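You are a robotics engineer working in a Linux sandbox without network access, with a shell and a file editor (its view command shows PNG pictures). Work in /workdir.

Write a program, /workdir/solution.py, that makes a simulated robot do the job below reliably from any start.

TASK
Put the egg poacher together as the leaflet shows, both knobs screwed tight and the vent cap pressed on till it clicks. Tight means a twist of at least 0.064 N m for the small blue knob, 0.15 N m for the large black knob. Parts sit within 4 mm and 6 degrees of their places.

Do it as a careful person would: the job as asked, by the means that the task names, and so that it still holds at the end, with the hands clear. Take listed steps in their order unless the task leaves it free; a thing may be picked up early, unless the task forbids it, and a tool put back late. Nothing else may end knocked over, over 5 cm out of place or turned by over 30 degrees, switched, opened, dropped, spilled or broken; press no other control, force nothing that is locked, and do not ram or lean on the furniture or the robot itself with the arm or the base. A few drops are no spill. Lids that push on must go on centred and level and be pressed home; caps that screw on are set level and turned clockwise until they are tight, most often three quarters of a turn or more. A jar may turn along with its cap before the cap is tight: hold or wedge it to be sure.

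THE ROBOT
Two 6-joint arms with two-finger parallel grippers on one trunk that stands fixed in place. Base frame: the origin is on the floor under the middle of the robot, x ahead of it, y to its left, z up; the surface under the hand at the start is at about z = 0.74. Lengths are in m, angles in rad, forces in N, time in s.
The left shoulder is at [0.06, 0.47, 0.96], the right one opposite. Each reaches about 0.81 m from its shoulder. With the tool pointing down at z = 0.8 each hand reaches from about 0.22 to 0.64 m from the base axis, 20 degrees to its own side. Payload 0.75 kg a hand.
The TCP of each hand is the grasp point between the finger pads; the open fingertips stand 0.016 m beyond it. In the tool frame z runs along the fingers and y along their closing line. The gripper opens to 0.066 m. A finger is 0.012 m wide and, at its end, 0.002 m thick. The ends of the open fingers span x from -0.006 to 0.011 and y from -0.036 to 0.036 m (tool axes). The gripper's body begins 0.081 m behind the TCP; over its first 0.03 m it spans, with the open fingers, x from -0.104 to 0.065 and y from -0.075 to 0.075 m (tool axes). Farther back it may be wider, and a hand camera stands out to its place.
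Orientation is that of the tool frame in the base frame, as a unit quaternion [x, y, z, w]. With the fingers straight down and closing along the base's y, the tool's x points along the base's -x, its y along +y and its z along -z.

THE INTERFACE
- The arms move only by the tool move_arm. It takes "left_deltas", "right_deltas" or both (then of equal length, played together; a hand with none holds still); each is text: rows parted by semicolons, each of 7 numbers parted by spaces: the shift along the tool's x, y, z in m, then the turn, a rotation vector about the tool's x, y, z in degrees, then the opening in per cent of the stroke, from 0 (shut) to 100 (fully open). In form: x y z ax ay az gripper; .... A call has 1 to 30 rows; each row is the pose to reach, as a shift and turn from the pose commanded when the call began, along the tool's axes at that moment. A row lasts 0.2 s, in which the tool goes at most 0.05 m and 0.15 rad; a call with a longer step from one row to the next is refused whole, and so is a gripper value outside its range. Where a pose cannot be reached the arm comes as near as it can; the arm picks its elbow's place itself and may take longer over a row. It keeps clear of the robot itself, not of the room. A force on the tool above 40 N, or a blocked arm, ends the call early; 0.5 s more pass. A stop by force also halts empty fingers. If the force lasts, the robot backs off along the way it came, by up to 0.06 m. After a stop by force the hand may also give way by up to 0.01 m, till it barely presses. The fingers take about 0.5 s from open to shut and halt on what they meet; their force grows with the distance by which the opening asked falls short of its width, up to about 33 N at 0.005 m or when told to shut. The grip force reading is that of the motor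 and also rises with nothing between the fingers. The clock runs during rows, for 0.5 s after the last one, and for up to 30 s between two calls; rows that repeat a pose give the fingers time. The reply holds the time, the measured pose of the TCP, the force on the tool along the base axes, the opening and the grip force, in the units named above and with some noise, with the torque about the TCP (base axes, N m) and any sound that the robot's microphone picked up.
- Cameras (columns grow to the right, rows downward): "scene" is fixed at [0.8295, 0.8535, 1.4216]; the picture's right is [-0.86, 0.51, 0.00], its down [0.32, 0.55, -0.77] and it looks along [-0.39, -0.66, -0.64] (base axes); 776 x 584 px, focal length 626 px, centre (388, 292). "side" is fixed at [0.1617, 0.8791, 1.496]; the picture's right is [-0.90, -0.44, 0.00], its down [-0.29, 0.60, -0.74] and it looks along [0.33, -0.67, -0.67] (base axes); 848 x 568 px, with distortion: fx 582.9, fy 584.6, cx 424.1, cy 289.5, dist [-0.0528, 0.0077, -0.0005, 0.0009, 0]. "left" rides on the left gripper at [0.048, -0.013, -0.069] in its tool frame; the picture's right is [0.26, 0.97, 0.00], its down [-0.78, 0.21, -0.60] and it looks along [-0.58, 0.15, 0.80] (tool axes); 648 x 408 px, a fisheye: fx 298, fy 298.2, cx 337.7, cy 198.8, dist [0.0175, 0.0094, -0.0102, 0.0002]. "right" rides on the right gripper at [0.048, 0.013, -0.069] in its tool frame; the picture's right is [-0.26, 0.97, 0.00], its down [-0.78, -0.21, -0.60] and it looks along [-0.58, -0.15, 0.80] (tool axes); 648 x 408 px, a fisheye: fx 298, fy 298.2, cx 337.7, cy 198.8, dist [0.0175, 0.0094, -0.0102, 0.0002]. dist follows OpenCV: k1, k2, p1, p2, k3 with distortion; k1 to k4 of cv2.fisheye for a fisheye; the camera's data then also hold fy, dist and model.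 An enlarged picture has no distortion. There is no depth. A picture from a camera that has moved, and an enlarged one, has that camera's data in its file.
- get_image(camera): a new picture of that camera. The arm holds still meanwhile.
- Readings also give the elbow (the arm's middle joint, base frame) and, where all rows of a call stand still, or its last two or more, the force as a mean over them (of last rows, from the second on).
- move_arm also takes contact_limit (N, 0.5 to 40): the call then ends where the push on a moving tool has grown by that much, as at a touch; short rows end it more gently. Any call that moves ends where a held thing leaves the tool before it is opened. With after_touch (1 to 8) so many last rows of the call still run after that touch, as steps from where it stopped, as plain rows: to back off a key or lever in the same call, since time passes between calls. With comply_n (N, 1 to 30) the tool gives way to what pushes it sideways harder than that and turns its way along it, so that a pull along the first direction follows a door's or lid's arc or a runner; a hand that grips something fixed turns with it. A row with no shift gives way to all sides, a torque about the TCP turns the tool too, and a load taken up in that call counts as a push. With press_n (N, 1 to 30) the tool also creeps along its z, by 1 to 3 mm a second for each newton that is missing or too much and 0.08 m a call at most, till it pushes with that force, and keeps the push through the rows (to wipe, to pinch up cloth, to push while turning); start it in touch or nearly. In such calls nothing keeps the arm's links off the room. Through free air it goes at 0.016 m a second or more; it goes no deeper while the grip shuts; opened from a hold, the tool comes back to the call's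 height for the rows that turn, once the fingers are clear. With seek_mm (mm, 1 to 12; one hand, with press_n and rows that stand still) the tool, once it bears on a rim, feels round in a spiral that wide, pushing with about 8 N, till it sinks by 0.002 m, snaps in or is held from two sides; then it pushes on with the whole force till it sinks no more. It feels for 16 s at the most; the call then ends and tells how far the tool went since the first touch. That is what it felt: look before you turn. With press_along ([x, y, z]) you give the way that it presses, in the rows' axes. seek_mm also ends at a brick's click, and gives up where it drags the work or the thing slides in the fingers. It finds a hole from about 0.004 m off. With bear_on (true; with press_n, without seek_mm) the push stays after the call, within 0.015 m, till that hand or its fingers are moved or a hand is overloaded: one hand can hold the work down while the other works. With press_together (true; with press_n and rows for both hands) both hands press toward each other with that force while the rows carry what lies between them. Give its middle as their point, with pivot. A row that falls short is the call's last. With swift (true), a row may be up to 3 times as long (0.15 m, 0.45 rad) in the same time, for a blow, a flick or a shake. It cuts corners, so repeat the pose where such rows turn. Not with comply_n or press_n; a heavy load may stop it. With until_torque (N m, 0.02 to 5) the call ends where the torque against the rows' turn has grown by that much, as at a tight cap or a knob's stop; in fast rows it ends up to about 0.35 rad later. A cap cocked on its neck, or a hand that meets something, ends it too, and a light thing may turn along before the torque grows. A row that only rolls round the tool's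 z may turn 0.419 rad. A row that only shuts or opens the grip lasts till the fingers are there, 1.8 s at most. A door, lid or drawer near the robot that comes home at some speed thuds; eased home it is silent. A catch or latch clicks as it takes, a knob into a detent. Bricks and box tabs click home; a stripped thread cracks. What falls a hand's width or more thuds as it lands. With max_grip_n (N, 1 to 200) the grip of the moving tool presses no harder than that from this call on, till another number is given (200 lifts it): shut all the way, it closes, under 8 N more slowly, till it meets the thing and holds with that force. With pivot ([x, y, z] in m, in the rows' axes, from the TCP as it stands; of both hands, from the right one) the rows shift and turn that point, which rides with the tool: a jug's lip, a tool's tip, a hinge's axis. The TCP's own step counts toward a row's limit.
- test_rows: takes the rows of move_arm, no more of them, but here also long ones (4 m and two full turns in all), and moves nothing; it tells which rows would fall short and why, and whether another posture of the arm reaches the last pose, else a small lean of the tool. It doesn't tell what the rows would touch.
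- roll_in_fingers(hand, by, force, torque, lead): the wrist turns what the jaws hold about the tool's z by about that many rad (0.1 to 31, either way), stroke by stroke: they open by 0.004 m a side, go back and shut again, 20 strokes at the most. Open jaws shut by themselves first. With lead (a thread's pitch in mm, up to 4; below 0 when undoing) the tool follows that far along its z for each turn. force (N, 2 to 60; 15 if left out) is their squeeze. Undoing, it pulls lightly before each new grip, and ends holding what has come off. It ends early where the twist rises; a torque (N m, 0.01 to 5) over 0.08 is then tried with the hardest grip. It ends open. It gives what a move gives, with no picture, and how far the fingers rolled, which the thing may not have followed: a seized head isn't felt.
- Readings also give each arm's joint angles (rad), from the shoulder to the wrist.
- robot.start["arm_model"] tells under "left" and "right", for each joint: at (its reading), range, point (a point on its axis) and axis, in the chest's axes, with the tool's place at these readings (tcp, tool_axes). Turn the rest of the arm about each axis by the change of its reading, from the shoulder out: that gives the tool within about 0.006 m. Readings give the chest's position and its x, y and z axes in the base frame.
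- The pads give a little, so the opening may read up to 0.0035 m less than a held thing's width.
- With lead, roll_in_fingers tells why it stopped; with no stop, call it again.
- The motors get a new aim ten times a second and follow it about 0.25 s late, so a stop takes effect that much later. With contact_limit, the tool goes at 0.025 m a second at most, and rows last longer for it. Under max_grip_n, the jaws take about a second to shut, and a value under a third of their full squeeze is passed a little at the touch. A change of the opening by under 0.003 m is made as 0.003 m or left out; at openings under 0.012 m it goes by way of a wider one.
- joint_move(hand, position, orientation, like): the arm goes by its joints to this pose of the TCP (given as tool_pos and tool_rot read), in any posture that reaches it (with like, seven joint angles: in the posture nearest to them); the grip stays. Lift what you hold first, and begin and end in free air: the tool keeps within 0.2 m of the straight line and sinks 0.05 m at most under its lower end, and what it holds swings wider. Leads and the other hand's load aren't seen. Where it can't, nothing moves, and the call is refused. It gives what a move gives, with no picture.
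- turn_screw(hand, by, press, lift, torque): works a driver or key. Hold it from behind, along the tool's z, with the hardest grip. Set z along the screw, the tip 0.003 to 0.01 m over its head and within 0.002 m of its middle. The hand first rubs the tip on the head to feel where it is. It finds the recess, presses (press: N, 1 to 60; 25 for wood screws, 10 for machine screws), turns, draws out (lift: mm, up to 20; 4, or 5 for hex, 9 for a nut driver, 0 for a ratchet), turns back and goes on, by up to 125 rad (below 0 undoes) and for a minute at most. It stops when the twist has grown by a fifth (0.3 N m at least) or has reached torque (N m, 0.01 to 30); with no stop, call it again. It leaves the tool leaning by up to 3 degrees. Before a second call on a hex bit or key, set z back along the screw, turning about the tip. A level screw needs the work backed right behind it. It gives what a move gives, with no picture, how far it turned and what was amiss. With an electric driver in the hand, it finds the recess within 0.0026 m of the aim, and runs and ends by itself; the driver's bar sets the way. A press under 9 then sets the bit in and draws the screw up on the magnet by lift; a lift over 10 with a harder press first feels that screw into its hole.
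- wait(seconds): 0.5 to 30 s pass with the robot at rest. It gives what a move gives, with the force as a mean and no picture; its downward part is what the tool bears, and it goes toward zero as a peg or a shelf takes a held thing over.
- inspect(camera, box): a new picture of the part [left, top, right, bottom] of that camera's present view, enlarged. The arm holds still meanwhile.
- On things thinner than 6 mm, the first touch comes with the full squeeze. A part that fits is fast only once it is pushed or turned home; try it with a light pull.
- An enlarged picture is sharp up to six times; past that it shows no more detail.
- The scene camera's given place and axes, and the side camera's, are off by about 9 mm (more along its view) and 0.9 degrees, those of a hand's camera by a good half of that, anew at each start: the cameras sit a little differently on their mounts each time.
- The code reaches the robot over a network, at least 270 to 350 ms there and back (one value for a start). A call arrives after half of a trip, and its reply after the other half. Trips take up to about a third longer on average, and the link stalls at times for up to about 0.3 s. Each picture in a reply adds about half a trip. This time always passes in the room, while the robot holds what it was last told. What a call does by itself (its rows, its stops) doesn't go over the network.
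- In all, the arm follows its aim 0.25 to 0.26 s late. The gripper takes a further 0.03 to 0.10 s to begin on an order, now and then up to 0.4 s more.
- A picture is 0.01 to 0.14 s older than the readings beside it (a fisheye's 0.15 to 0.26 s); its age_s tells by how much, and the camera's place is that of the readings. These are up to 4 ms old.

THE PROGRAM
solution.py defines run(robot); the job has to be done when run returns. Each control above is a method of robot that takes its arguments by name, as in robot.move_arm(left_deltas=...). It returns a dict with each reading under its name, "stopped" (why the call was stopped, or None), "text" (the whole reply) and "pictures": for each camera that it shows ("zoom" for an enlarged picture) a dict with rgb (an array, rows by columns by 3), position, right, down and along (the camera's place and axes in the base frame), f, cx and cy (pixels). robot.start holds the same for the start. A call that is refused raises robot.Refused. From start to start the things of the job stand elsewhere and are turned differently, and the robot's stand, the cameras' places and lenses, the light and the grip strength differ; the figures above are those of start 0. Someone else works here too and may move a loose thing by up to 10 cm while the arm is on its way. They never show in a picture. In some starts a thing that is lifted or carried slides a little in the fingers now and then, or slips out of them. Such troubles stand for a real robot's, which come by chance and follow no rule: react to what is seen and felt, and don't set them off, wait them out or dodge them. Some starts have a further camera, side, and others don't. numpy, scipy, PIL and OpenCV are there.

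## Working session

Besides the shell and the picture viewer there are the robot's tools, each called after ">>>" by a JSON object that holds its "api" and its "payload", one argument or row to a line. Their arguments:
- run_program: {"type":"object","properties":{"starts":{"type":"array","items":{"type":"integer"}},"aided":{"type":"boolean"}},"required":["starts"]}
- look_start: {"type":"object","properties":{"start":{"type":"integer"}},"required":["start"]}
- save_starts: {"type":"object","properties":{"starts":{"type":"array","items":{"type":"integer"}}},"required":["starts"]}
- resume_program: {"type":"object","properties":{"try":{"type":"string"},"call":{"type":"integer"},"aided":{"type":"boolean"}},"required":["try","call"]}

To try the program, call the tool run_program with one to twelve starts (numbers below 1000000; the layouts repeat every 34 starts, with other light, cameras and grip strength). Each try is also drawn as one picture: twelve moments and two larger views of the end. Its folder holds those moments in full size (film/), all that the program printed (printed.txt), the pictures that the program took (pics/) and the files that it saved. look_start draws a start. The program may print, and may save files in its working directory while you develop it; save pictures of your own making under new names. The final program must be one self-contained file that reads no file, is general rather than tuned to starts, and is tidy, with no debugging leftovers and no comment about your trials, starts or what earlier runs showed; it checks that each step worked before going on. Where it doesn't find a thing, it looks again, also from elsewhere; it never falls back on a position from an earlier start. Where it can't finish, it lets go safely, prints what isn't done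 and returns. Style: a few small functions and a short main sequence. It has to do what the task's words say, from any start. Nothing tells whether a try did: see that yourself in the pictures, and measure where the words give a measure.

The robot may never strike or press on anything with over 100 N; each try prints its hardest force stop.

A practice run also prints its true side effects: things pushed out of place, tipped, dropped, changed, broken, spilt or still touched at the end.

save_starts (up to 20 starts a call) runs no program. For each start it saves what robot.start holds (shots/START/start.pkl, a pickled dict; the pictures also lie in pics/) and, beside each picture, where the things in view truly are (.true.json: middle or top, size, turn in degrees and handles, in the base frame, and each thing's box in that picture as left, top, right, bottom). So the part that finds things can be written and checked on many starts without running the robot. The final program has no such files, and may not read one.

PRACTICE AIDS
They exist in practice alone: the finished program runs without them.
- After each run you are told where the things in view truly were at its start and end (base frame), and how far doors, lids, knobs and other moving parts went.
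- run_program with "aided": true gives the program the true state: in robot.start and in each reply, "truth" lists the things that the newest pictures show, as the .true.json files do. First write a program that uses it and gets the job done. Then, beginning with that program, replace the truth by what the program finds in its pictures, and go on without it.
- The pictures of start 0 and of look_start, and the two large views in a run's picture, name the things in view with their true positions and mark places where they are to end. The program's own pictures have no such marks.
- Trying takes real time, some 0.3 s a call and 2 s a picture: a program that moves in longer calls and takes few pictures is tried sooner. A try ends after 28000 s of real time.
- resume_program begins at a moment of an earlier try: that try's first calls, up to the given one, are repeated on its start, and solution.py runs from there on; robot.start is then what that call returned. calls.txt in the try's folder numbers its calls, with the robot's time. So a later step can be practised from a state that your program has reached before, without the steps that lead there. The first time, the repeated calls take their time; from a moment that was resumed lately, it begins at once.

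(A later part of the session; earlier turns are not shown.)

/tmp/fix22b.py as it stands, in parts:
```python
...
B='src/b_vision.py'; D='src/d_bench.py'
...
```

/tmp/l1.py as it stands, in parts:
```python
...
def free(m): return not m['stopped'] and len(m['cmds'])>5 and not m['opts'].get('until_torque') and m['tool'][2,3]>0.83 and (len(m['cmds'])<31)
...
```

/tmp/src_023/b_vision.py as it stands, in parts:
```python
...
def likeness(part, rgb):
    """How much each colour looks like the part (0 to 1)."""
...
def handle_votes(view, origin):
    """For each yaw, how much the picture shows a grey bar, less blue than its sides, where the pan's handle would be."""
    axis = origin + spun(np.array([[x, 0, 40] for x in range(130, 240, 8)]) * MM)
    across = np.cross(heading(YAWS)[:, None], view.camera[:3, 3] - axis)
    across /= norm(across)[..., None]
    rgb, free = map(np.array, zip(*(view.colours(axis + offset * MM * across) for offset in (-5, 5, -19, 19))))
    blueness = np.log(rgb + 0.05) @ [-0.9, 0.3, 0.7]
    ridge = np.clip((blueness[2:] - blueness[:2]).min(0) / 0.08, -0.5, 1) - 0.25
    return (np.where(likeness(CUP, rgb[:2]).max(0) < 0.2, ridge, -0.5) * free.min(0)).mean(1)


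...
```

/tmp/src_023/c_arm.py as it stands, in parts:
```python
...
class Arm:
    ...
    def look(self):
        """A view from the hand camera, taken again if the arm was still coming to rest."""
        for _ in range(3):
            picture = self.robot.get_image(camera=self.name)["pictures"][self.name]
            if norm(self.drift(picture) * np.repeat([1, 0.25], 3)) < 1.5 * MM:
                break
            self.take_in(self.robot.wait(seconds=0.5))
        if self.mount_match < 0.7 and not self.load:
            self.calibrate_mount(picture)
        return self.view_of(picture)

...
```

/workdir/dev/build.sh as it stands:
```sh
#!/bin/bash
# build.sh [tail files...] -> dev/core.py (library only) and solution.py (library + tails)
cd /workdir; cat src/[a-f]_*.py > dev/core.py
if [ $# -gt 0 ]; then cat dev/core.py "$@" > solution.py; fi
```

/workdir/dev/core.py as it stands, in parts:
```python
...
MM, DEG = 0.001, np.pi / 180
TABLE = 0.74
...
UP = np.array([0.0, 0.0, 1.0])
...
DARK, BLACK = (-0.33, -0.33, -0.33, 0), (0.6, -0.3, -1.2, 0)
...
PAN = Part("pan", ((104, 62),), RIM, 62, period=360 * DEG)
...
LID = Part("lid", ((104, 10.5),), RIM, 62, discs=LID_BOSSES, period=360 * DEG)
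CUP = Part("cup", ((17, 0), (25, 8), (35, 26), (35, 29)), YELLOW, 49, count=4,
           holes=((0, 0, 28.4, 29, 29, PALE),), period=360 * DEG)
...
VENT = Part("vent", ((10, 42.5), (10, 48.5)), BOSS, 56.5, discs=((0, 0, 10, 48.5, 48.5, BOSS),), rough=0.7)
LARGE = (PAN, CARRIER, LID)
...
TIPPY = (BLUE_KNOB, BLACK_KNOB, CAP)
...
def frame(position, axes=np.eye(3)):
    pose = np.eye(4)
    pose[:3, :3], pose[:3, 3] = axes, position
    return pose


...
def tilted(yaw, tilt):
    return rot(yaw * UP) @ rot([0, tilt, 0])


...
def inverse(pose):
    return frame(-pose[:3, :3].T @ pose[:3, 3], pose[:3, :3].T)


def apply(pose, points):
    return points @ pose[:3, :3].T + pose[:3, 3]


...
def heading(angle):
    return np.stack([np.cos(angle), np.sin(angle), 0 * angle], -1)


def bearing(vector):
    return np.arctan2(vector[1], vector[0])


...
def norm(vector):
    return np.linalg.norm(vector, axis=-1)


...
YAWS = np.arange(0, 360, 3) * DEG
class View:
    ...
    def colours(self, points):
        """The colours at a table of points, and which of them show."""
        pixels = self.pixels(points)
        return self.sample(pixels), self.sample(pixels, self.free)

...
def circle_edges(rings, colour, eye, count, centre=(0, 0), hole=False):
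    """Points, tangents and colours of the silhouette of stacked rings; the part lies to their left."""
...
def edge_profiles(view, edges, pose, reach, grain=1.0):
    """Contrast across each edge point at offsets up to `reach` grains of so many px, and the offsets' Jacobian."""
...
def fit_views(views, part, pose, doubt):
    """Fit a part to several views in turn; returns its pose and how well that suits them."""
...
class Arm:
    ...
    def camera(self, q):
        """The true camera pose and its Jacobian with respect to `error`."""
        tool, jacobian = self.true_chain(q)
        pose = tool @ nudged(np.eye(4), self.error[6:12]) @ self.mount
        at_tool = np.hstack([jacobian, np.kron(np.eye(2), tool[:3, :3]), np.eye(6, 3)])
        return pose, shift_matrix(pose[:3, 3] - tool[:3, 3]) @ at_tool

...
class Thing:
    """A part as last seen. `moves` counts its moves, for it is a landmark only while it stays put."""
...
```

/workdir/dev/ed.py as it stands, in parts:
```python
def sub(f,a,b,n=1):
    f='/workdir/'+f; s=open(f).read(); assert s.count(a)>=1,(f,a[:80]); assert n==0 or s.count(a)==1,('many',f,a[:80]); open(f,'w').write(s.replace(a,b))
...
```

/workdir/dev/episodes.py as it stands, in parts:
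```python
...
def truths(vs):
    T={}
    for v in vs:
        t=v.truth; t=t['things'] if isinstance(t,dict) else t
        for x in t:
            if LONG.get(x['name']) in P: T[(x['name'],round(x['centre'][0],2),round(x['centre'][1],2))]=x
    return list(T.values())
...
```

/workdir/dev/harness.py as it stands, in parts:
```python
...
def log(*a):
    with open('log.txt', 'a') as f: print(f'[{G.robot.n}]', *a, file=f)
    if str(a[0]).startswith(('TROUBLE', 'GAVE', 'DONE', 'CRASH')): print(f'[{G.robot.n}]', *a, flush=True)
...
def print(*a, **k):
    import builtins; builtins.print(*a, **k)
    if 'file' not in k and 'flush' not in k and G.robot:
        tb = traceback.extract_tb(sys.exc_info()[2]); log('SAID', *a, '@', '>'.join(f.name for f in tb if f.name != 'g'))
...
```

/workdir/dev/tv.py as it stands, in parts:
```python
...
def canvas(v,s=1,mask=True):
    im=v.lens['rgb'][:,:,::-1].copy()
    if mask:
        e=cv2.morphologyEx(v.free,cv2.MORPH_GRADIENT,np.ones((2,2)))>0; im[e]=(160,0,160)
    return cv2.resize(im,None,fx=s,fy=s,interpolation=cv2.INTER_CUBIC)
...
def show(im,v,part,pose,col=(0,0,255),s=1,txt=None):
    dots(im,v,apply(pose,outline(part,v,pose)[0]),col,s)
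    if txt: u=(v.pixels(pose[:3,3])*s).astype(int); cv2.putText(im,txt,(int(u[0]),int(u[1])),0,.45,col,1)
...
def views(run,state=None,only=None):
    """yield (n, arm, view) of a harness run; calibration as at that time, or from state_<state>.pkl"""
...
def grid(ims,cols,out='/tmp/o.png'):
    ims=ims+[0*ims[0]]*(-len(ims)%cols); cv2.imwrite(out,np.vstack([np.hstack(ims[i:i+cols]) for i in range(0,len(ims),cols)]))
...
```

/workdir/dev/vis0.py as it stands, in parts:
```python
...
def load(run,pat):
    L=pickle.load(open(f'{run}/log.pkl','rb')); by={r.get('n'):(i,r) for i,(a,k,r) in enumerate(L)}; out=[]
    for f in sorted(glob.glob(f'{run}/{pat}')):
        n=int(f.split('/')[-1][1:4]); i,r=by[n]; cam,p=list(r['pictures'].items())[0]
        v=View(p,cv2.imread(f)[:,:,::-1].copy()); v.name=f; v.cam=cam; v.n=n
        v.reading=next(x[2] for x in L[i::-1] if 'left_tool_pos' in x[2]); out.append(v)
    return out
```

```bash
cd /workdir; export OMP_NUM_THREADS=1; python3 - <<'EOF'
import sys; sys.path.insert(0,'dev')
from ed import *
sub('src/b_vision.py','''    return (np.where(likeness(CUP, rgb[:2]).max(0) < 0.2, ridge, -0.5) * free.min(0)).mean(1)
''','''    votes = (np.where(likeness(CUP, rgb[:2]).max(0) < 0.2, ridge, -0.5) * free.min(0)).mean(1)
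    return maximum_filter1d(votes, 3, mode="wrap").clip(-0.1)
''')
sub('src/c_arm.py','np.repeat([1, 0.25], 3)) < 1.5 * MM','np.repeat([1, 0.25], 3)) < 3.2 * MM')
EOF
cat dev/x11.py; grep -h "load . lid" runs/022_start*/log.txt | cut -c1-170 | head -30; grep -n "FELL\|DROP" runs/025_start2{05,11,12,13,14,16,17}/log.txt | cut -c1-200
```

```text
_run = run
def drop(arm):
    arm.send([arm.command] * 3, min(STROKE, float(arm.read('opening')) + 0.014)); arm.grip(0)
_offer = offer
def offer(bench, arm):
    part = arm.load.part
    if G.plan.get(part) and arm.reading['time_s'] < 1000:
        far = G.plan[part].pop(0) * MM; seat = seat_of_load(bench, arm)
        way = bearing(arm.load.xy - seat[:2, 3]) if far > 0.03 else G.rng.uniform(0, 7)
        carry(bench, arm, lifted(frame(seat[:3, 3] + far * heading(way), seat[:3, :3]), SEATS[part][3] * MM + 0.025))
        drop(arm); log('DROPPED', part.name, far * 1000, 't %.0f' % arm.reading['time_s']); raise Failure('it was dropped on purpose')
    return _offer(bench, arm)
def first_drops(**k): return {SHORT[n]: v for n, v in k.items()}
PLANS = {  # layout: (parts, drops)
    1: ('cups', first_drops(carrier=[8], cup=[12, 18, 25, 45, 8, 15])),
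    2: ('cups', first_drops(carrier=[50], cup=[15, 20, 10, 70, 28, 14])),
    3: ('cups', first_drops(carrier=[120], cup=[20, 14, 35, 10, 24, 16])),
    5: ('cups', first_drops(blue=[3], cup=[16, 22, 28, 55, 12, 19])),
    7: ('cups', first_drops(carrier=[18], blue=[10], cup=[24, 17, 13, 40, 21])),
    8: ('lid', first_drops(lid=[8], collar=[5, 15], black=[2, 10], cap=[2, 10])),
    9: ('lid', first_drops(lid=[50], collar=[10, 40], black=[5, 40], cap=[4, 40])),
    10: ('lid', first_drops(lid=[130], collar=[8, 65], black=[3, 20], cap=[1, 20])),
    12: ('lid', first_drops(lid=[18], collar=[12, 25], black=[8, 1], cap=[6, 3])),
    13: ('lid', first_drops(lid=[90], collar=[20, 3], black=[15, 6], cap=[15, 50])),
}
fasten_really = fasten
def fasten(bench, knob):
    if G.plan is G.none: fasten_really(bench, knob)
def main(robot):
    i = which(robot); G.rng = np.random.default_rng(i); G.plan = G.none = {}
    if i not in PLANS:
        _run(robot); return log('END', 't %.0f' % G.bench.left.reading['time_s'], whole(G.bench))
    kind, G.plan = PLANS[i]
    bench = Bench(robot); survey(bench); persist(bench, bench[PAN], bring_pan)
    counts = {}
    for thing in in_order(bench, (CARRIER, BLUE_KNOB, CUP) if kind == 'cups' else (LID, COLLAR, BLACK_KNOB, CAP)):
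        if max(a.reading['time_s'] for a in bench.arms) > 1200: break
        if thing.part is CUP:
            counts.setdefault('all', G.plan[CUP]); G.plan[CUP], counts['all'] = counts['all'][:2], counts['all'][2:]
        try: persist(bench, thing, assemble)
        except Failure as e:
            log('GAVE UP', e)
            try: free_hand(bench)
            except Failure: pass
            if thing.part in LARGE: break
    log('END', 't %.0f' % G.bench.left.reading['time_s'], whole(G.bench))
_persist = persist
def persist(bench, thing, step):
    global TRIES
    TRIES = 6 if G.plan is not G.none else 8
    return _persist(bench, thing, step)
_recover = recover
def recover(bench, thing):
    if G.plan is not G.none and max(a.reading['time_s'] for a in bench.arms) > 1300: raise Failure('time is up')
    _recover(bench, thing); log('RECOVERED', thing.part.name, 'level %.0f' % (1000 * (thing.level - TABLE)), vs_truth(thing.part, thing.pose))
def run(robot): guarded(robot, main)
[356]  load r lid open 13.3 m 0.00 s 0.00 change [ 0.  0.  0.  0. -0. -0.] err [ 1.5 -3.8 -1.8] yaw -0
[358]  load r lid open 13.3 m 0.00 s 0.00 change [ 0. -0.  0.  0. -0. -0.] err [ 4.4 -1.7 -0.5] yaw -0
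[363]  load r lid open 13.3 m 0.00 s 0.00 change [ 0.  0.  0. -0.  0. -0.] err [ 3.6 -2.2 -1. ] yaw -1
[470]  load r lid open 13.5 m 0.00 s 0.00 change [ 0. -0. -0.  0. -0. -0.] err [ 4.1  1.4 -0.2] yaw -0
[472]  load r lid open 13.5 m 0.00 s 0.00 change [ 0.  0.  0.  0.  0. -0.] err [ 1.8  2.  -1.1] yaw -1 TILT 12
[477]  load r lid open 13.5 m 0.00 s 0.00 change [ 0.  0. -0.  0. -0. -0.] err [ 5.7 -1.4 -0. ] yaw -1 TILT 3
[364]  load r lid open 13.3 m 0.00 s 0.00 change [ 0.  0.  0.  0.  0. -0.] err [-4.9 -0.4 -1.1] yaw -0
[367]  load r lid open 13.3 m 0.00 s 0.00 change [ 0.  0.  0.  0. -0.  0.] err [-3.2  0.6 -1.9] yaw 0
[372]  load r lid open 13.3 m 0.00 s 0.00 change [-0.  0.  0. -0.  0.  0.] err [-3.3 -0.1 -1.3] yaw -0
[385]  load r lid open 13.4 m 0.00 s 0.00 change [-0.  0.  0.  0.  0.  0.] err [ 0.7  5.4 -0.7] yaw 1
[388]  load r lid open 13.4 m 0.00 s 0.00 change [ 0.  0.  0. -0.  0. -0.] err [-1.6  1.2 -3.4] yaw 0
[392]  load r lid open 13.4 m 0.00 s 0.00 change [ 0.  0. -0.  0.  0. -0.] err [-0.8  1.4 -3.5] yaw 0
[420]  load r lid open 13.6 m 0.00 s 0.00 change [-0.  0.  0.  0.  0. -0.] err [ 0.5  1.  -0.5] yaw 0
[423]  load r lid open 13.6 m 0.00 s 0.00 change [-0.  0.  0.  0.  0. -0.] err [ 1.6 -1.7 -2.7] yaw 1
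[428]  load r lid open 13.6 m 0.00 s 0.00 change [-0.  0. -0. -0. -0. -0.] err [ 1.9 -1.8 -1.8] yaw 0
[405]  load r lid open 13.3 m 0.00 s 0.00 change [-0.  0.  0.  0. -0.  0.] err [ 5.6 -1.2  0. ] yaw 1
[431]  load r lid open 13.3 m 0.00 s 0.00 change [-0.  0.  0. -0.  0. -0.] err [ 4.9 -1.4 -0.2] yaw 1
[434]  load r lid open 13.3 m 0.00 s 0.00 change [-0.  0.  0. -0.  0. -0.] err [ 6.4 -1.8 -2.5] yaw 1
[436]  load r lid open 13.3 m 0.00 s 0.00 change [ 0. -0.  0. -0.  0. -0.] err [ 5.8 -0.8 -3. ] yaw 1
[391]  load r lid open 13.3 m 0.00 s 0.00 change [-0.  0. -0. -0. -0.  0.] err [ 0.3  2.3 -1.5] yaw 0
[394]  load r lid open 13.3 m 0.00 s 0.00 change [-0. -0.  0. -0.  0.  0.] err [-0.2  0.2 -0.6] yaw -1
[399]  load r lid open 13.6 m 0.00 s 0.00 change [ 0.  0.  0.  0.  0. -0.] err [-0.8  0.7  0.4] yaw -1 TILT 2
[458]  load r lid open 13.3 m 0.00 s 0.00 change [-0.  0. -0. -0. -0. -0.] err [ 2.4  0.6 -2.4] yaw -0
[460]  load r lid open 13.3 m 0.00 s 0.00 change [-0.  0.  0. -0. -0. -0.] err [ 3.8  2.1 -1.2] yaw -1
[464]  load r lid open 13.3 m 0.00 s 0.00 change [-0.  0. -0. -0. -0. -0.] err [ 3.5  1.6 -0.8] yaw 0 TILT 2
[426]  load r lid open 13.4 m 0.00 s 0.00 change [ 0.  0.  0. -0. -0.  0.] err [ 2.5 -1.8 -0.7] yaw 0
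[451]  load r lid open 13.4 m 0.00 s 0.00 change [-0.  0.  0.  0. -0.  0.] err [ 2.1 -1.9 -1.2] yaw 1
[454]  load r lid open 13.4 m 0.00 s 0.00 change [-0.  0.  0.  0.  0.  0.] err [ 3.8 -1.9  3.6] yaw 1
[456]  load r lid open 13.4 m 0.00 s 0.00 change [ 0.  0.  0.  0. -0.  0.] err [ 3.3 -2.3  3.7] yaw 2
runs/025_start205/log.txt:34:[104] DROPPED carrier 8.0 t 171
runs/025_start205/log.txt:36:[104] FELL carrier [315.5  32.  786. ] err [ -3.5  -4.  -11.7] yaw -0 TILT 12
runs/025_start211/log.txt:34:[93] DROPPED carrier 18.000000000000004 t 158
runs/025_start211/log.txt:36:[93] FELL carrier [311.1   7.7 786. ] err [ -5.9 -16.3 -10.7] yaw 1 TILT 13
runs/025_start212/log.txt:34:[89] DROPPED lid 8.0 t 167
runs/025_start212/log.txt:36:[89] FELL lid [315.1  33.5 796. ] err [ 3.1 -1.5 -4. ] yaw -3 TILT 9
runs/025_start213/log.txt:24:[66] DROPPED lid 50.0 t 125
runs/025_start213/log.txt:26:[66] FELL lid [353.8 -11.  740. ] err [  9.8  92.  -37. ] yaw -7 TILT 24
runs/025_start214/log.txt:37:[97] DROPPED lid 130.0 t 170
runs/025_start214/log.txt:39:[97] FELL lid [416.8 -50.  740. ] err [  1.8  -2.  -37. ] yaw 5 TILT 24
runs/025_start216/log.txt:24:[62] DROPPED lid 18.000000000000004 t 120
runs/025_start216/log.txt:26:[62] FELL lid [318.9  45.8 796. ] err [-5.1 10.8 -3. ] yaw 0 TILT 6
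runs/025_start217/log.txt:24:[76] DROPPED lid 90.0 t 140
runs/025_start217/log.txt:26:[76] FELL lid [366.1 -41.7 740. ] err [ 16.1  73.3 -35. ] yaw -2 TILT 23
```

```bash
cd /workdir; export OMP_NUM_THREADS=1; cat /tmp/sh.py; cat dev/episodes.py; for s in 205 212 213 214; do echo == $s; grep -A14 "FELL" runs/025_start$s/log.txt | head -16 | cut -c1-190; done
```

```text
"""sh.py run n...: views with the truth drawn (green)"""
import sys; sys.path.insert(0,'/workdir/dev')
from tv import *
run='runs/'+sys.argv[1]; ns=list(map(int,sys.argv[2:])); ims=[]
for n,a,v in views(run,only=ns):
    im=canvas(v,mask=False); cv2.putText(im,str(n),(5,20),0,.7,(0,0,255),2); ims.append(im)
grid(ims,2)
"""Replay recorded examine episodes through locate: episodes.py part-of(0/1) run..."""
import sys,re; sys.path.insert(0,'/workdir/dev')
import core; from tv import *; from layouts import SHORT as LONG
N={v:k for k,v in P.items()}
class B(Bench):
    def __init__(s,things): s.things=things
def old_episodes(run):
    out=[]; seq=[]
    for l in open(run+'/log.txt'):
        m=re.match(r'\[(\d+)\] POSTURE (blue knob|black knob|vent cap) (True|False)',l)
        if m and 'level' not in l: out.append((int(m[1]),PARTS[m[2]],m[3]))
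        m=re.match(r'\[(\d+)\]  sight . (cup|collar|blue knob|black knob|vent cap) slack 130 (True|False)',l)
        if m:
            seq.append((int(m[1]),m[2],m[3]))
            if len(seq)==3: out.append((seq[2][0],PARTS[m[2]],'/'.join(s[2][0] for s in seq))); seq=[]
    return out
def truths(vs):
    T={}
    for v in vs:
        t=v.truth; t=t['things'] if isinstance(t,dict) else t
        for x in t:
            if LONG.get(x['name']) in P: T[(x['name'],round(x['centre'][0],2),round(x['centre'][1],2))]=x
    return list(T.values())
def report(tag,bench,thing,vs,T):
    part=thing.part; t0=time.time(); seen=[]; real=core.fit_views
    def spy(views,part,pose,doubt):
        r=real(views,part,pose,doubt); seen.append((r[1]*(0.85 if doubt.any() else 1),r[0],doubt.any())); return r
    core.fit_views=spy; ok=core.locate(bench,thing,vs,.36); core.fit_views=real
    mid=apply(thing.pose,part.height*MM/2*UP); mine=[x for x in T if P[LONG[x['name']]] is part]
    t=min(mine,key=lambda x:norm(np.array(x['centre'])-mid)) if mine else None
    tilt=np.degrees(np.arccos(thing.pose[2,2].clip(-1,1))); seen.sort(key=lambda s:-s[0])
    other=next((s for s in seen if norm(s[1][:3,3]-seen[0][1][:3,3])>.008 or norm(s[1][:3,2]-seen[0][1][:3,2])>.35),(0,))
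    e=(mid-t['centre'])*1000 if t else np.full(3,999.); bad=not ok or t is None or abs(tilt-t['tilt'])>8 or norm(e)>14
    print(tag,N[part],ok,'merit %.2f/%.2f'%(seen[0][0] if seen else 0,other[0]),'level %.0f tilt %.0f'%((thing.level-TABLE)*1000,tilt),'true tilt',t and t['tilt'],'z %.0f'%(t['centre'][2]*1000-740) if t else '','err',e.round(),'n',len(seen),'%.0fs'%(time.time()-t0),'BAD'*bool(bad),flush=True)
    return ok
def old(run,only=None):
    L=pickle.load(open(run+'/log.pkl','rb')); ns=[k['view'] for name,k,r in L if name=='note' and 'view' in k]
    for n,part,was in old_episodes(run):
        if only and n not in only: continue
        three=[x for x in ns if x<=n][-3:]; vs=[v for _,a,v in views(run,only=three)]; T=truths(vs)
        xy=vs[0].tool[:2,3]-.02*vs[0].tool[:2,0]
        things=[Thing(P[nm],upright(c,TABLE,y)) for x in T for nm,c,y in conv([x])]
        own=min([t for t in things if t.part is part],key=lambda t:norm(t.xy-xy),default=None)
        thing=Thing(part,upright(vs[2].tool[:2,3]-.02*vs[2].tool[:2,0],TABLE))
        bench=B([t for t in things if t is not own]+[thing]); report(f'{run[5:]} {n} {was}',bench,thing,vs,T)
        yield thing,vs
if __name__=='__main__':
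    for run in sys.argv[2:][int(sys.argv[1])::2]: list(old(run))
== 205
[104] FELL carrier [315.5  32.  786. ] err [ -3.5  -4.  -11.7] yaw -0 TILT 12
[105]   bear 2 err [-3.8 -3.6 29.4] yaw -0 TILT 12
[106]   released err [-4.4 -2.6 26.9] yaw 0 TILT 12
[111]  sight l carrier slack 130 False m 0.13 s 0.35 err [ -3.5  -4.  -11.7] yaw -0 TILT 12 votes 0.02
[113]  sight l carrier slack 130 False m 0.04 s 0.95 err [ -3.5  -4.  -11.7] yaw -0 TILT 12 votes 0.02
[120]  sight l carrier slack 130 False m 0.05 s 0.81 err [ -3.5  -4.  -11.7] yaw -0 TILT 12 votes 0.02
[173]  sight l carrier slack 130 False m 0.11 s 0.36 err [ -3.5  -4.  -11.7] yaw -0 TILT 12 votes 0.02
[175]  sight l carrier slack 130 False m 0.05 s 0.97 err [ -3.5  -4.  -11.7] yaw -0 TILT 12 votes 0.02
[182]  sight l carrier slack 130 False m 0.11 s 0.72 err [ -3.5  -4.  -11.7] yaw -0 TILT 12 votes 0.02
[182] SAID Trying again, as the carrier is nowhere in sight. @ persist>recover>recover>search
[185]  sight l carrier slack 130 False m 0.09 s 0.35 err [ -3.5  -4.  -11.7] yaw -0 TILT 12 votes 0.02
[187]  sight l carrier slack 130 False m 0.05 s 0.97 err [ -3.5  -4.  -11.7] yaw -0 TILT 12 votes 0.02
[194]  sight l carrier slack 130 False m 0.07 s 0.76 err [ -3.5  -4.  -11.7] yaw -0 TILT 12 votes 0.02
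[246]  sight l carrier slack 130 False m 0.06 s 1.00 err [ -3.5  -4.  -11.7] yaw -0 TILT 12 votes 0.02
[248]  sight l carrier slack 130 False m 0.05 s 0.97 err [ -3.5  -4.  -11.7] yaw -0 TILT 12 votes 0.02
== 212
[89] FELL lid [315.1  33.5 796. ] err [ 3.1 -1.5 -4. ] yaw -3 TILT 9
[90]   bear 2 err [ 3.2 -1.4 29.1] yaw -3 TILT 9
[91]   released err [ 3.  -2.  28.8] yaw -3 TILT 9
[97]  sight l lid slack 130 True m 0.25 s 0.78 err [-0.8  4.4 -0.5] yaw 1 TILT 9 votes 0.96
[99]  sight l lid slack 130 True m 0.52 s 0.70 err [16.1 -6.2 -8.7] yaw 1 TILT 9 votes 0.88
[106]  sight l lid slack 130 False m 0.15 s 0.61 err [16.1 -6.2 -8.7] yaw 1 TILT 9 votes 0.88
[106] RECOVERED lid level 56 err [16.1 -6.2 -8.7] yaw 1 TILT 9
[110]  sight l pan slack 6 True m 0.55 s 0.88 err [ 5.3  0.2 -0.5] yaw -0 votes 1.83
[112]  sight l pan slack 6 True m 0.53 s 0.91 err [ 5.3  0.9 -0.5] yaw -0 votes 2.27
[114]  sight l lid slack 6 True m 0.22 s 0.76 err [13.5 -3.9 -5.1] yaw 0 TILT 9 votes 0.80
[116]  sight l lid slack 5 False m 0.19 s 0.70 err [13.5 -3.9 -5.1] yaw 0 TILT 9 votes 0.80
[116] SAID Trying again, as the lid is not as it was. @ persist>assemble>install>fetch>pick>must_see
[119]  sight l lid slack 130 False m 0.03 s 0.73 err [13.5 -3.9 -4. ] yaw 0 TILT 9 votes 0.02
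[121]  sight l lid slack 130 True m 0.41 s 0.81 err [15.8 -6.2 -8.9] yaw 0 TILT 9 votes -0.04
[128]  sight l lid slack 130 False m 0.24 s 0.62 err [15.8 -6.2 -8.9] yaw 0 TILT 9 votes -0.04
== 213
[66] FELL lid [353.8 -11.  740. ] err [  9.8  92.  -37. ] yaw -7 TILT 24
[67]   bear 2 err [ 9.4 92.1 50.4] yaw -7 TILT 24
[68]   released err [ 9.1 91.9 50.4] yaw -7 TILT 24
[77] POSTURE lid False level 0 tilt 0 head 0 middle [353.8 -11.  771. ] TRUE [(array([ 344., -103.,  808.]), 24)]
[121] POSTURE lid False level 0 tilt 0 head 0 middle [353.8 -11.  771. ] TRUE [(array([ 344., -103.,  808.]), 24)]
[121] SAID Trying again, as the lid is nowhere in sight. @ persist>recover>recover>search
[132] POSTURE lid False level 0 tilt 0 head 0 middle [353.8 -11.  771. ] TRUE [(array([ 344., -103.,  808.]), 24)]
[180] POSTURE lid False level 0 tilt 0 head 0 middle [353.8 -11.  771. ] TRUE [(array([ 344., -103.,  808.]), 24)]
[180] SAID Trying again, as the lid is nowhere in sight. @ persist>recover>recover>search
[192] POSTURE lid False level 0 tilt 0 head 0 middle [353.8 -11.  771. ] TRUE [(array([ 344., -103.,  808.]), 24)]
[238] POSTURE lid False level 0 tilt 0 head 0 middle [353.8 -11.  771. ] TRUE [(array([ 344., -103.,  808.]), 24)]
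[238] SAID Trying again, as the lid is nowhere in sight. @ persist>recover>recover>search
[245] POSTURE lid False level 0 tilt 0 head 0 middle [353.8 -11.  771. ] TRUE [(array([ 344., -103.,  808.]), 24)]
[293] POSTURE lid False level 0 tilt 0 head 0 middle [353.8 -11.  771. ] TRUE [(array([ 344., -103.,  808.]), 24)]
[293] SAID Trying again, as the lid is nowhere in sight. @ persist>recover>recover>search
== 214
[97] FELL lid [416.8 -50.  740. ] err [  1.8  -2.  -37. ] yaw 5 TILT 24
[98]   bear 2 err [ 2.1 -1.5 47.7] yaw 5 TILT 24
[99]   released err [ 1.1 -2.7 47.4] yaw 5 TILT 24
[110] POSTURE lid False level 0 tilt 0 head 0 middle [416.8 -50.  771. ] TRUE [(array([415., -48., 808.]), 24)]
[152] POSTURE lid False level 0 tilt 0 head 0 middle [416.8 -50.  771. ] TRUE [(array([415., -48., 808.]), 24)]
[152] SAID Trying again, as the lid is nowhere in sight. @ persist>recover>recover>search
[161] POSTURE lid False level 0 tilt 0 head 0 middle [416.8 -50.  771. ] TRUE [(array([415., -48., 808.]), 24)]
[199] POSTURE lid False level 0 tilt 0 head 0 middle [416.8 -50.  771. ] TRUE [(array([415., -48., 808.]), 24)]
[199] SAID Trying again, as the lid is nowhere in sight. @ persist>recover>recover>search
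[206] POSTURE lid False level 0 tilt 0 head 0 middle [416.8 -50.  771. ] TRUE [(array([415., -48., 808.]), 24)]
[242] POSTURE lid False level 0 tilt 0 head 0 middle [416.8 -50.  771. ] TRUE [(array([415., -48., 808.]), 24)]
[242] SAID Trying again, as the lid is nowhere in sight. @ persist>recover>recover>search
[249] POSTURE lid False level 0 tilt 0 head 0 middle [416.8 -50.  771. ] TRUE [(array([415., -48., 808.]), 24)]
[287] POSTURE lid False level 0 tilt 0 head 0 middle [416.8 -50.  771. ] TRUE [(array([415., -48., 808.]), 24)]
[287] SAID Trying again, as the lid is nowhere in sight. @ persist>recover>recover>search
```

```bash
cd /workdir; export OMP_NUM_THREADS=1; bash dev/build.sh; cat > /tmp/big.py <<'EOF'
import sys; sys.path.insert(0,'/workdir/dev')
import core; from tv import *; from episodes import truths,B,N,LONG
ALL={**PARTS,'vent':VENT}
def episodes(run,parts=LARGE):
    L=pickle.load(open(run+'/log.pkl','rb'))
    for i,(name,k,r) in enumerate(L):
        if name=='note' and 'examine' in k and ALL[k['things'][k['examine']][0]] in parts:
            ns=[x['view'] for nm,x,_ in L[i:i+60] if nm=='note' and 'view' in x][:3]
            if len(ns)==3: yield k,ns
def make(run,k,ns):
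    things=[Thing(ALL[n],p,l,fitted=f) for n,p,l,f in k['things']]
    return B(things),things[k['examine']],[v for _,a,v in views(run,only=ns)]
if __name__=='__main__':
    ims=[]
    for s in sys.argv[1:]:
        run=f'runs/025_start{s}'; k,ns=next(episodes(run)); b,t,vs=make(run,k,ns)
        for n,v in zip(ns,vs):
            im=canvas(v,mask=False); cv2.putText(im,f'{s} {n}',(5,20),0,.7,(0,0,255),2); ims.append(cv2.resize(im,None,fx=.8,fy=.8,interpolation=cv2.INTER_AREA))
    grid(ims,3)
EOF
python3 /tmp/big.py 205 212 213 214
```

```text
(no output)
```

View /tmp/o.png

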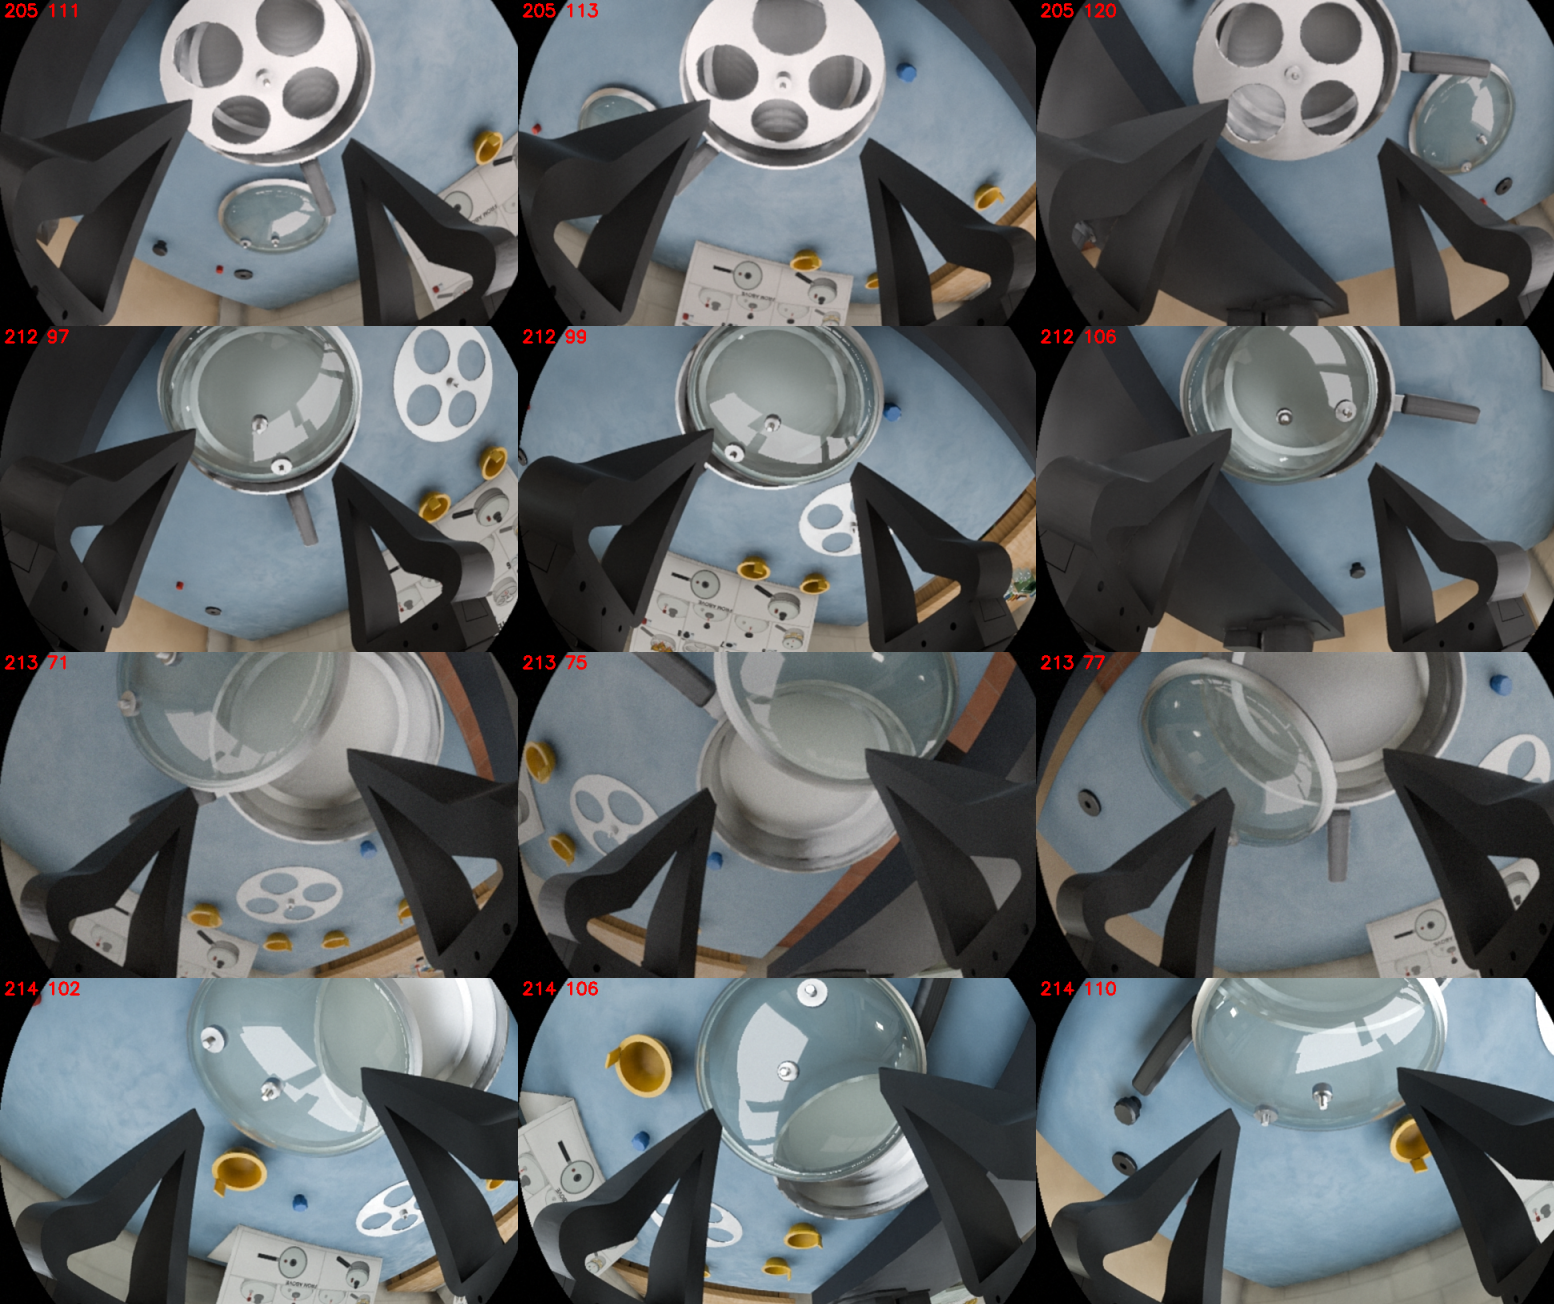

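```bash
cd /workdir; export OMP_NUM_THREADS=1; cat > /tmp/big2.py <<'EOF'
import sys; sys.path.insert(0,'/tmp')
from big import *
def outline(part, view, pose, rings=True, details=True):
    eye = apply(inverse(pose), view.camera[:3, 3])
    colour = DARK if part.colour is BLACK and pose[2, 3] > TABLE + 0.04 else part.colour
    silhouette = hull_edges if part in TIPPY and eye[2] < 0.5 * norm(eye) else circle_edges
    edges = [silhouette(part.rings, colour, eye, 120 if part in LARGE else 48)] * rings
    for x, y, r, low, high, colour in part.holes + part.discs:
        if details or x == y == 0:
            edges.append(circle_edges(((r, low), (r, high)), colour, eye, 28, (x, y), bool(part.holes)))
    return [np.vstack(column) for column in zip(*edges)]
core.outline=outline
LEAN=((0,52,0),(-12,59,10),(-40,55,18),(50,62,0),(110,45,30),(145,37,24),(185,32,19))
def leanings(bench,thing):
    for offset,z,tilt in LEAN:
        for yaw in np.linspace(0,2*np.pi,int(abs(offset)/7+tilt/2+1),endpoint=False):
            pose=frame(np.r_[bench[PAN].xy,TABLE+z*MM]+offset*MM*heading(yaw),tilted(yaw,tilt*DEG))
            if norm(pose[:2,3]-thing.xy)<.15: yield pose,np.diag([.01,.01,.005,.06,.06,0])**2
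if __name__=='__main__':
  ims=[]
  for s in sys.argv[1:]:
    run=f'runs/025_start{s}'
    for k,ns in list(episodes(run))[:1]:
        b,t,vs=make(run,k,ns); t0=time.time(); T=[x for x in truths(vs) if P[LONG[x['name']]] is t.part][0]
        R=sorted((fit_views(vs,t.part,g,d) for g,d in leanings(b,t)),key=lambda r:-r[1]); out=[]
        for p,m in R:
            if all(norm(p[:3,3]-q[:3,3])>.006 or norm(p[:3,2]-q[:3,2])>.05 for q,_ in out): out.append((p,m))
        print(s,ns,t.part.name,'true tilt',T['tilt'],'z',round(T['centre'][2]*1000-740),'off',(np.array(T['centre'][:2])-b[PAN].xy)*1000,'n',len(R),'%.0fs'%(time.time()-t0))
        for p,m in out[:4]: print('   %.2f tilt %.0f head %.0f'%(m,np.degrees(np.arccos(p[2,2].clip(-1,1))),bearing(p[:,2])/DEG),'err',(apply(p,t.part.height*MM/2*UP)-T['centre'])*1000)
        for v in vs:
            im=canvas(v,mask=False); show(im,v,t.part,out[0][0]); ims.append(cv2.resize(im,None,fx=.7,fy=.7,interpolation=cv2.INTER_AREA))
  grid(ims,3,'/tmp/o%s.png'%sys.argv[1])
EOF
(python3 /tmp/big2.py 205 211 212 216 > /tmp/a.txt & python3 /tmp/big2.py 213 214 217 > /tmp/b.txt; wait); cat /tmp/a.txt /tmp/b.txt
```

```text
205 [111, 113, 120] carrier true tilt 12 z 69 off [-2.3  1. ] n 87 5s
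   0.80 tilt 12 head 16 err [-2. -3. -1.]
   0.43 tilt 2 head -165 err [-5.  -4.  14.1]
   0.25 tilt 16 head 20 err [ 1.9 -0.2 -1.2]
   0.07 tilt 35 head 22 err [ 72.2  62.2 -13.5]
211 [100, 102, 109] carrier true tilt 13 z 68 off [0.3 0.8] n 81 5s
   0.80 tilt 13 head 63 err [-2.6 -6.8 -0.3]
   0.45 tilt 0 head -120 err [-5.1 -7.5 17.6]
   0.34 tilt 8 head -16 err [ 5.1 -5.4 21.8]
   0.24 tilt 9 head -37 err [ -1.1 -29.7  -2.6]
212 [97, 99, 106] lid true tilt 9 z 91 off [-8.1  6.6] n 86 6s
   0.40 tilt 10 head -28 err [ 6.4 -0.1 -1.6]
   0.36 tilt 3 head 158 err [14.1 -4.2 -9.6]
   0.20 tilt 10 head -142 err [-11.1  -7.1   7.3]
   0.19 tilt 2 head 95 err [-1.2  2.3  8.1]
216 [68, 70, 77] lid true tilt 6 z 90 off [1.7 9.3] n 81 5s
   0.45 tilt 7 head -93 err [ 6.7  1.8 -3.3]
   0.30 tilt 9 head -81 err [ 8.  -0.7 -1.5]
   0.30 tilt 2 head -90 err [6.4 3.1 1.9]
   0.28 tilt 4 head 79 err [ 7.6 -1.5 -7.5]
213 [71, 75, 77] lid true tilt 24 z 68 off [  22.9 -132.9] n 78 6s
   0.52 tilt 0 head -4 err [-21.8 133.   14.2]
   0.26 tilt 25 head -81 err [-2.7  2.1 -1.6]
   0.14 tilt 8 head 44 err [-26.9 136.4  31.4]
   0.14 tilt 26 head -84 err [-5.  -7.3 -8.9]
214 [102, 106, 110] lid true tilt 24 z 68 off [ 99.6 -79.4] n 58 4s
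   0.37 tilt 0 head -93 err [-99.   79.9  12.7]
   0.35 tilt 23 head -37 err [ 5.6 -1.  -0.5]
   0.21 tilt 22 head -39 err [ 11.   -3.3 -11. ]
   0.20 tilt 4 head 128 err [-104.8   79.2   22.6]
217 [81, 88, 90] lid true tilt 23 z 66 off [  37.4 -144.9] n 72 5s
   0.55 tilt 0 head 143 err [-37.9 146.1  15.3]
   0.37 tilt 23 head -76 err [-3.1  1.7 -2.4]
   0.16 tilt 6 head 149 err [-45.6 141.6  25.1]
   0.12 tilt 26 head -83 err [ -7.1 -12.4  -9.1]
```

```bash
cd /workdir; export OMP_NUM_THREADS=1; cat > /tmp/big3.py <<'EOF'
import sys; sys.path.insert(0,'/tmp')
from big2 import *
def boss(view,pose):
    c,_,shown=edge_profiles(view,outline(LID,view,pose,False,False),pose,2)
    return (np.clip(c.max(1)/0.2,0,1)*shown).mean()
def glass(view,pose):
    pts=np.multiply.outer((.3,.6,.8),heading(YAWS[::5]))*LID.radius+UP*.03
    rgb,free=view.colours(apply(pose,pts)); r,g,b=np.moveaxis(np.log(rgb+.03),-1,0)
    return np.median((g-(r+b)/2)[free>0]) if free.any() else 0
for s in sys.argv[1:]:
    run=f'runs/025_start{s}'
    for k,ns in list(episodes(run))[:2]:
        b,t,vs=make(run,k,ns); t0=time.time(); T=[x for x in truths(vs) if P[LONG[x['name']]] is t.part][0]
        R=sorted((fit_views(vs,t.part,g,d) for g,d in leanings(b,t)),key=lambda r:-r[1]); out=[]
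        for p,m in R:
            if all(norm(p[:3,3]-q[:3,3])>.006 or norm(p[:3,2]-q[:3,2])>.05 for q,_ in out): out.append((p,m))
        print(s,ns,t.part.name,'true tilt',T['tilt'])
        for p,m in out[:4]: print('   %.2f tilt %.0f head %.0f'%(m,np.degrees(np.arccos(p[2,2].clip(-1,1))),bearing(p[:,2])/DEG),'err',(apply(p,t.part.height*MM/2*UP)-T['centre'])*1000,'boss',' '.join('%.2f'%boss(v,p) for v in vs),'glass',' '.join('%.3f'%glass(v,p) for v in vs))
EOF
(python3 /tmp/big3.py 212 216 > /tmp/a.txt & python3 /tmp/big3.py 213 214 217 > /tmp/b.txt; wait); cat /tmp/a.txt /tmp/b.txt
```

```text
212 [97, 99, 106] lid true tilt 9
   0.40 tilt 10 head -28 err [ 6.4 -0.1 -1.6] boss 0.77 0.80 0.98 glass 0.014 0.011 0.020
   0.36 tilt 3 head 158 err [14.1 -4.2 -9.6] boss 0.72 0.76 0.55 glass 0.010 0.009 0.016
   0.20 tilt 10 head -142 err [-11.1  -7.1   7.3] boss 0.10 0.15 0.32 glass 0.011 0.012 0.015
   0.19 tilt 2 head 95 err [-1.2  2.3  8.1] boss 0.57 0.43 0.20 glass 0.009 0.010 0.013
212 [119, 121, 128] lid true tilt 9
   0.45 tilt 1 head -67 err [17.2 -7.8 -9.3] boss 0.50 0.20 0.22 glass 0.009 0.011 0.015
   0.41 tilt 9 head -28 err [ 5.8  0.1 -1.4] boss 0.90 0.83 0.99 glass 0.012 0.014 0.019
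   0.37 tilt 3 head 157 err [13.9 -3.7 -9.4] boss 0.74 0.55 0.62 glass 0.011 0.012 0.016
   0.21 tilt 3 head 129 err [12.8 -0.3 -3.2] boss 0.55 0.52 0.76 glass 0.010 0.008 0.016
216 [68, 70, 77] lid true tilt 6
   0.45 tilt 7 head -93 err [ 6.7  1.8 -3.3] boss 1.00 1.00 1.00 glass 0.017 0.015 0.027
   0.30 tilt 9 head -81 err [ 8.  -0.7 -1.5] boss 0.72 0.71 0.75 glass 0.014 0.015 0.030
   0.30 tilt 2 head -90 err [6.4 3.1 1.9] boss 0.94 0.68 1.00 glass 0.014 0.015 0.028
   0.28 tilt 4 head 79 err [ 7.6 -1.5 -7.5] boss 0.99 1.00 1.00 glass 0.015 0.016 0.027
216 [120, 122, 129] lid true tilt 6
   0.47 tilt 7 head -91 err [ 6.8  1.8 -3.2] boss 1.00 1.00 1.00 glass 0.018 0.016 0.028
   0.30 tilt 2 head 39 err [ 6.3 -0.2  0.6] boss 0.99 0.85 1.00 glass 0.018 0.017 0.027
   0.27 tilt 2 head -101 err [  5.7 -10.6  -5.9] boss 0.34 0.29 0.32 glass 0.019 0.016 0.026
   0.15 tilt 6 head 101 err [ 4.6 24.7 -1. ] boss 0.17 0.36 0.22 glass 0.014 0.013 0.027
213 [71, 75, 77] lid true tilt 24
   0.52 tilt 0 head -4 err [-21.8 133.   14.2] boss 0.07 0.42 0.21 glass -0.017 -0.015 -0.018
   0.26 tilt 25 head -81 err [-2.7  2.1 -1.6] boss 0.49 0.00 0.23 glass 0.013 0.020 0.019
   0.14 tilt 8 head 44 err [-26.9 136.4  31.4] boss 0.00 0.63 0.23 glass -0.019 -0.016 -0.018
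   0.14 tilt 26 head -84 err [-5.  -7.3 -8.9] boss 0.00 0.00 0.23 glass 0.009 0.028 0.017
213 [117, 119, 121] lid true tilt 24
   0.53 tilt 0 head 121 err [-23.  133.4  14.4] boss 0.00 0.41 0.27 glass -0.019 -0.016 -0.021
   0.25 tilt 25 head -81 err [-2.8  2.  -1.8] boss 0.45 0.00 0.17 glass 0.011 0.024 0.014
   0.16 tilt 8 head 57 err [-23.4 132.7  32.9] boss 0.00 0.52 0.29 glass -0.015 -0.018 -0.019
   0.14 tilt 26 head -85 err [-5.3 -7.9 -9.1] boss 0.00 0.00 0.15 glass 0.010 0.026 0.015
214 [102, 106, 110] lid true tilt 24
   0.37 tilt 0 head -93 err [-99.   79.9  12.7] boss 0.42 0.65 0.00 glass -0.036 -0.016 -0.002
   0.35 tilt 23 head -37 err [ 5.6 -1.  -0.5] boss 0.98 1.00 0.90 glass -0.005 0.011 0.001
   0.21 tilt 22 head -39 err [ 11.   -3.3 -11. ] boss 0.57 0.38 0.90 glass -0.005 0.008 0.001
   0.20 tilt 4 head 128 err [-104.8   79.2   22.6] boss 0.50 0.87 0.00 glass -0.037 -0.021 -0.004
214 [146, 148, 152] lid true tilt 24
   0.35 tilt 1 head -106 err [-99.1  79.7  12.6] boss 0.43 0.62 0.00 glass -0.038 -0.016 -0.003
   0.33 tilt 23 head -36 err [ 5.7 -1.  -0.4] boss 0.97 1.00 0.87 glass 0.007 0.010 0.002
   0.17 tilt 22 head -40 err [10.9 -7.9 -3.3] boss 0.37 0.29 0.52 glass 0.003 0.011 0.002
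   0.15 tilt 6 head 148 err [-108.    74.4   26.2] boss 0.49 0.69 0.00 glass -0.038 -0.022 0.001
217 [81, 88, 90] lid true tilt 23
   0.55 tilt 0 head 143 err [-37.9 146.1  15.3] boss 0.00 0.40 0.00 glass -0.037 -0.021 -0.031
   0.37 tilt 23 head -76 err [-3.1  1.7 -2.4] boss 0.98 1.00 0.17 glass 0.009 0.016 0.010
   0.16 tilt 6 head 149 err [-45.6 141.6  25.1] boss 0.00 0.58 0.00 glass -0.032 -0.029 -0.030
   0.12 tilt 26 head -83 err [ -7.1 -12.4  -9.1] boss 0.03 0.01 0.19 glass 0.009 0.017 0.011
217 [142, 144, 146] lid true tilt 23
   0.55 tilt 0 head 158 err [-37.8 145.8  15.1] boss 0.00 0.47 0.00 glass -0.038 -0.022 -0.032
   0.36 tilt 23 head -76 err [-2.6  1.5 -2.3] boss 1.00 0.68 0.32 glass 0.011 0.017 0.014
   0.24 tilt 3 head 55 err [-39.3 146.5  22.5] boss 0.00 0.63 0.00 glass -0.034 -0.023 -0.027
   0.19 tilt 23 head -65 err [ 1.6  0.7 -2.9] boss 0.58 0.35 0.00 glass 0.011 0.015 0.012
```

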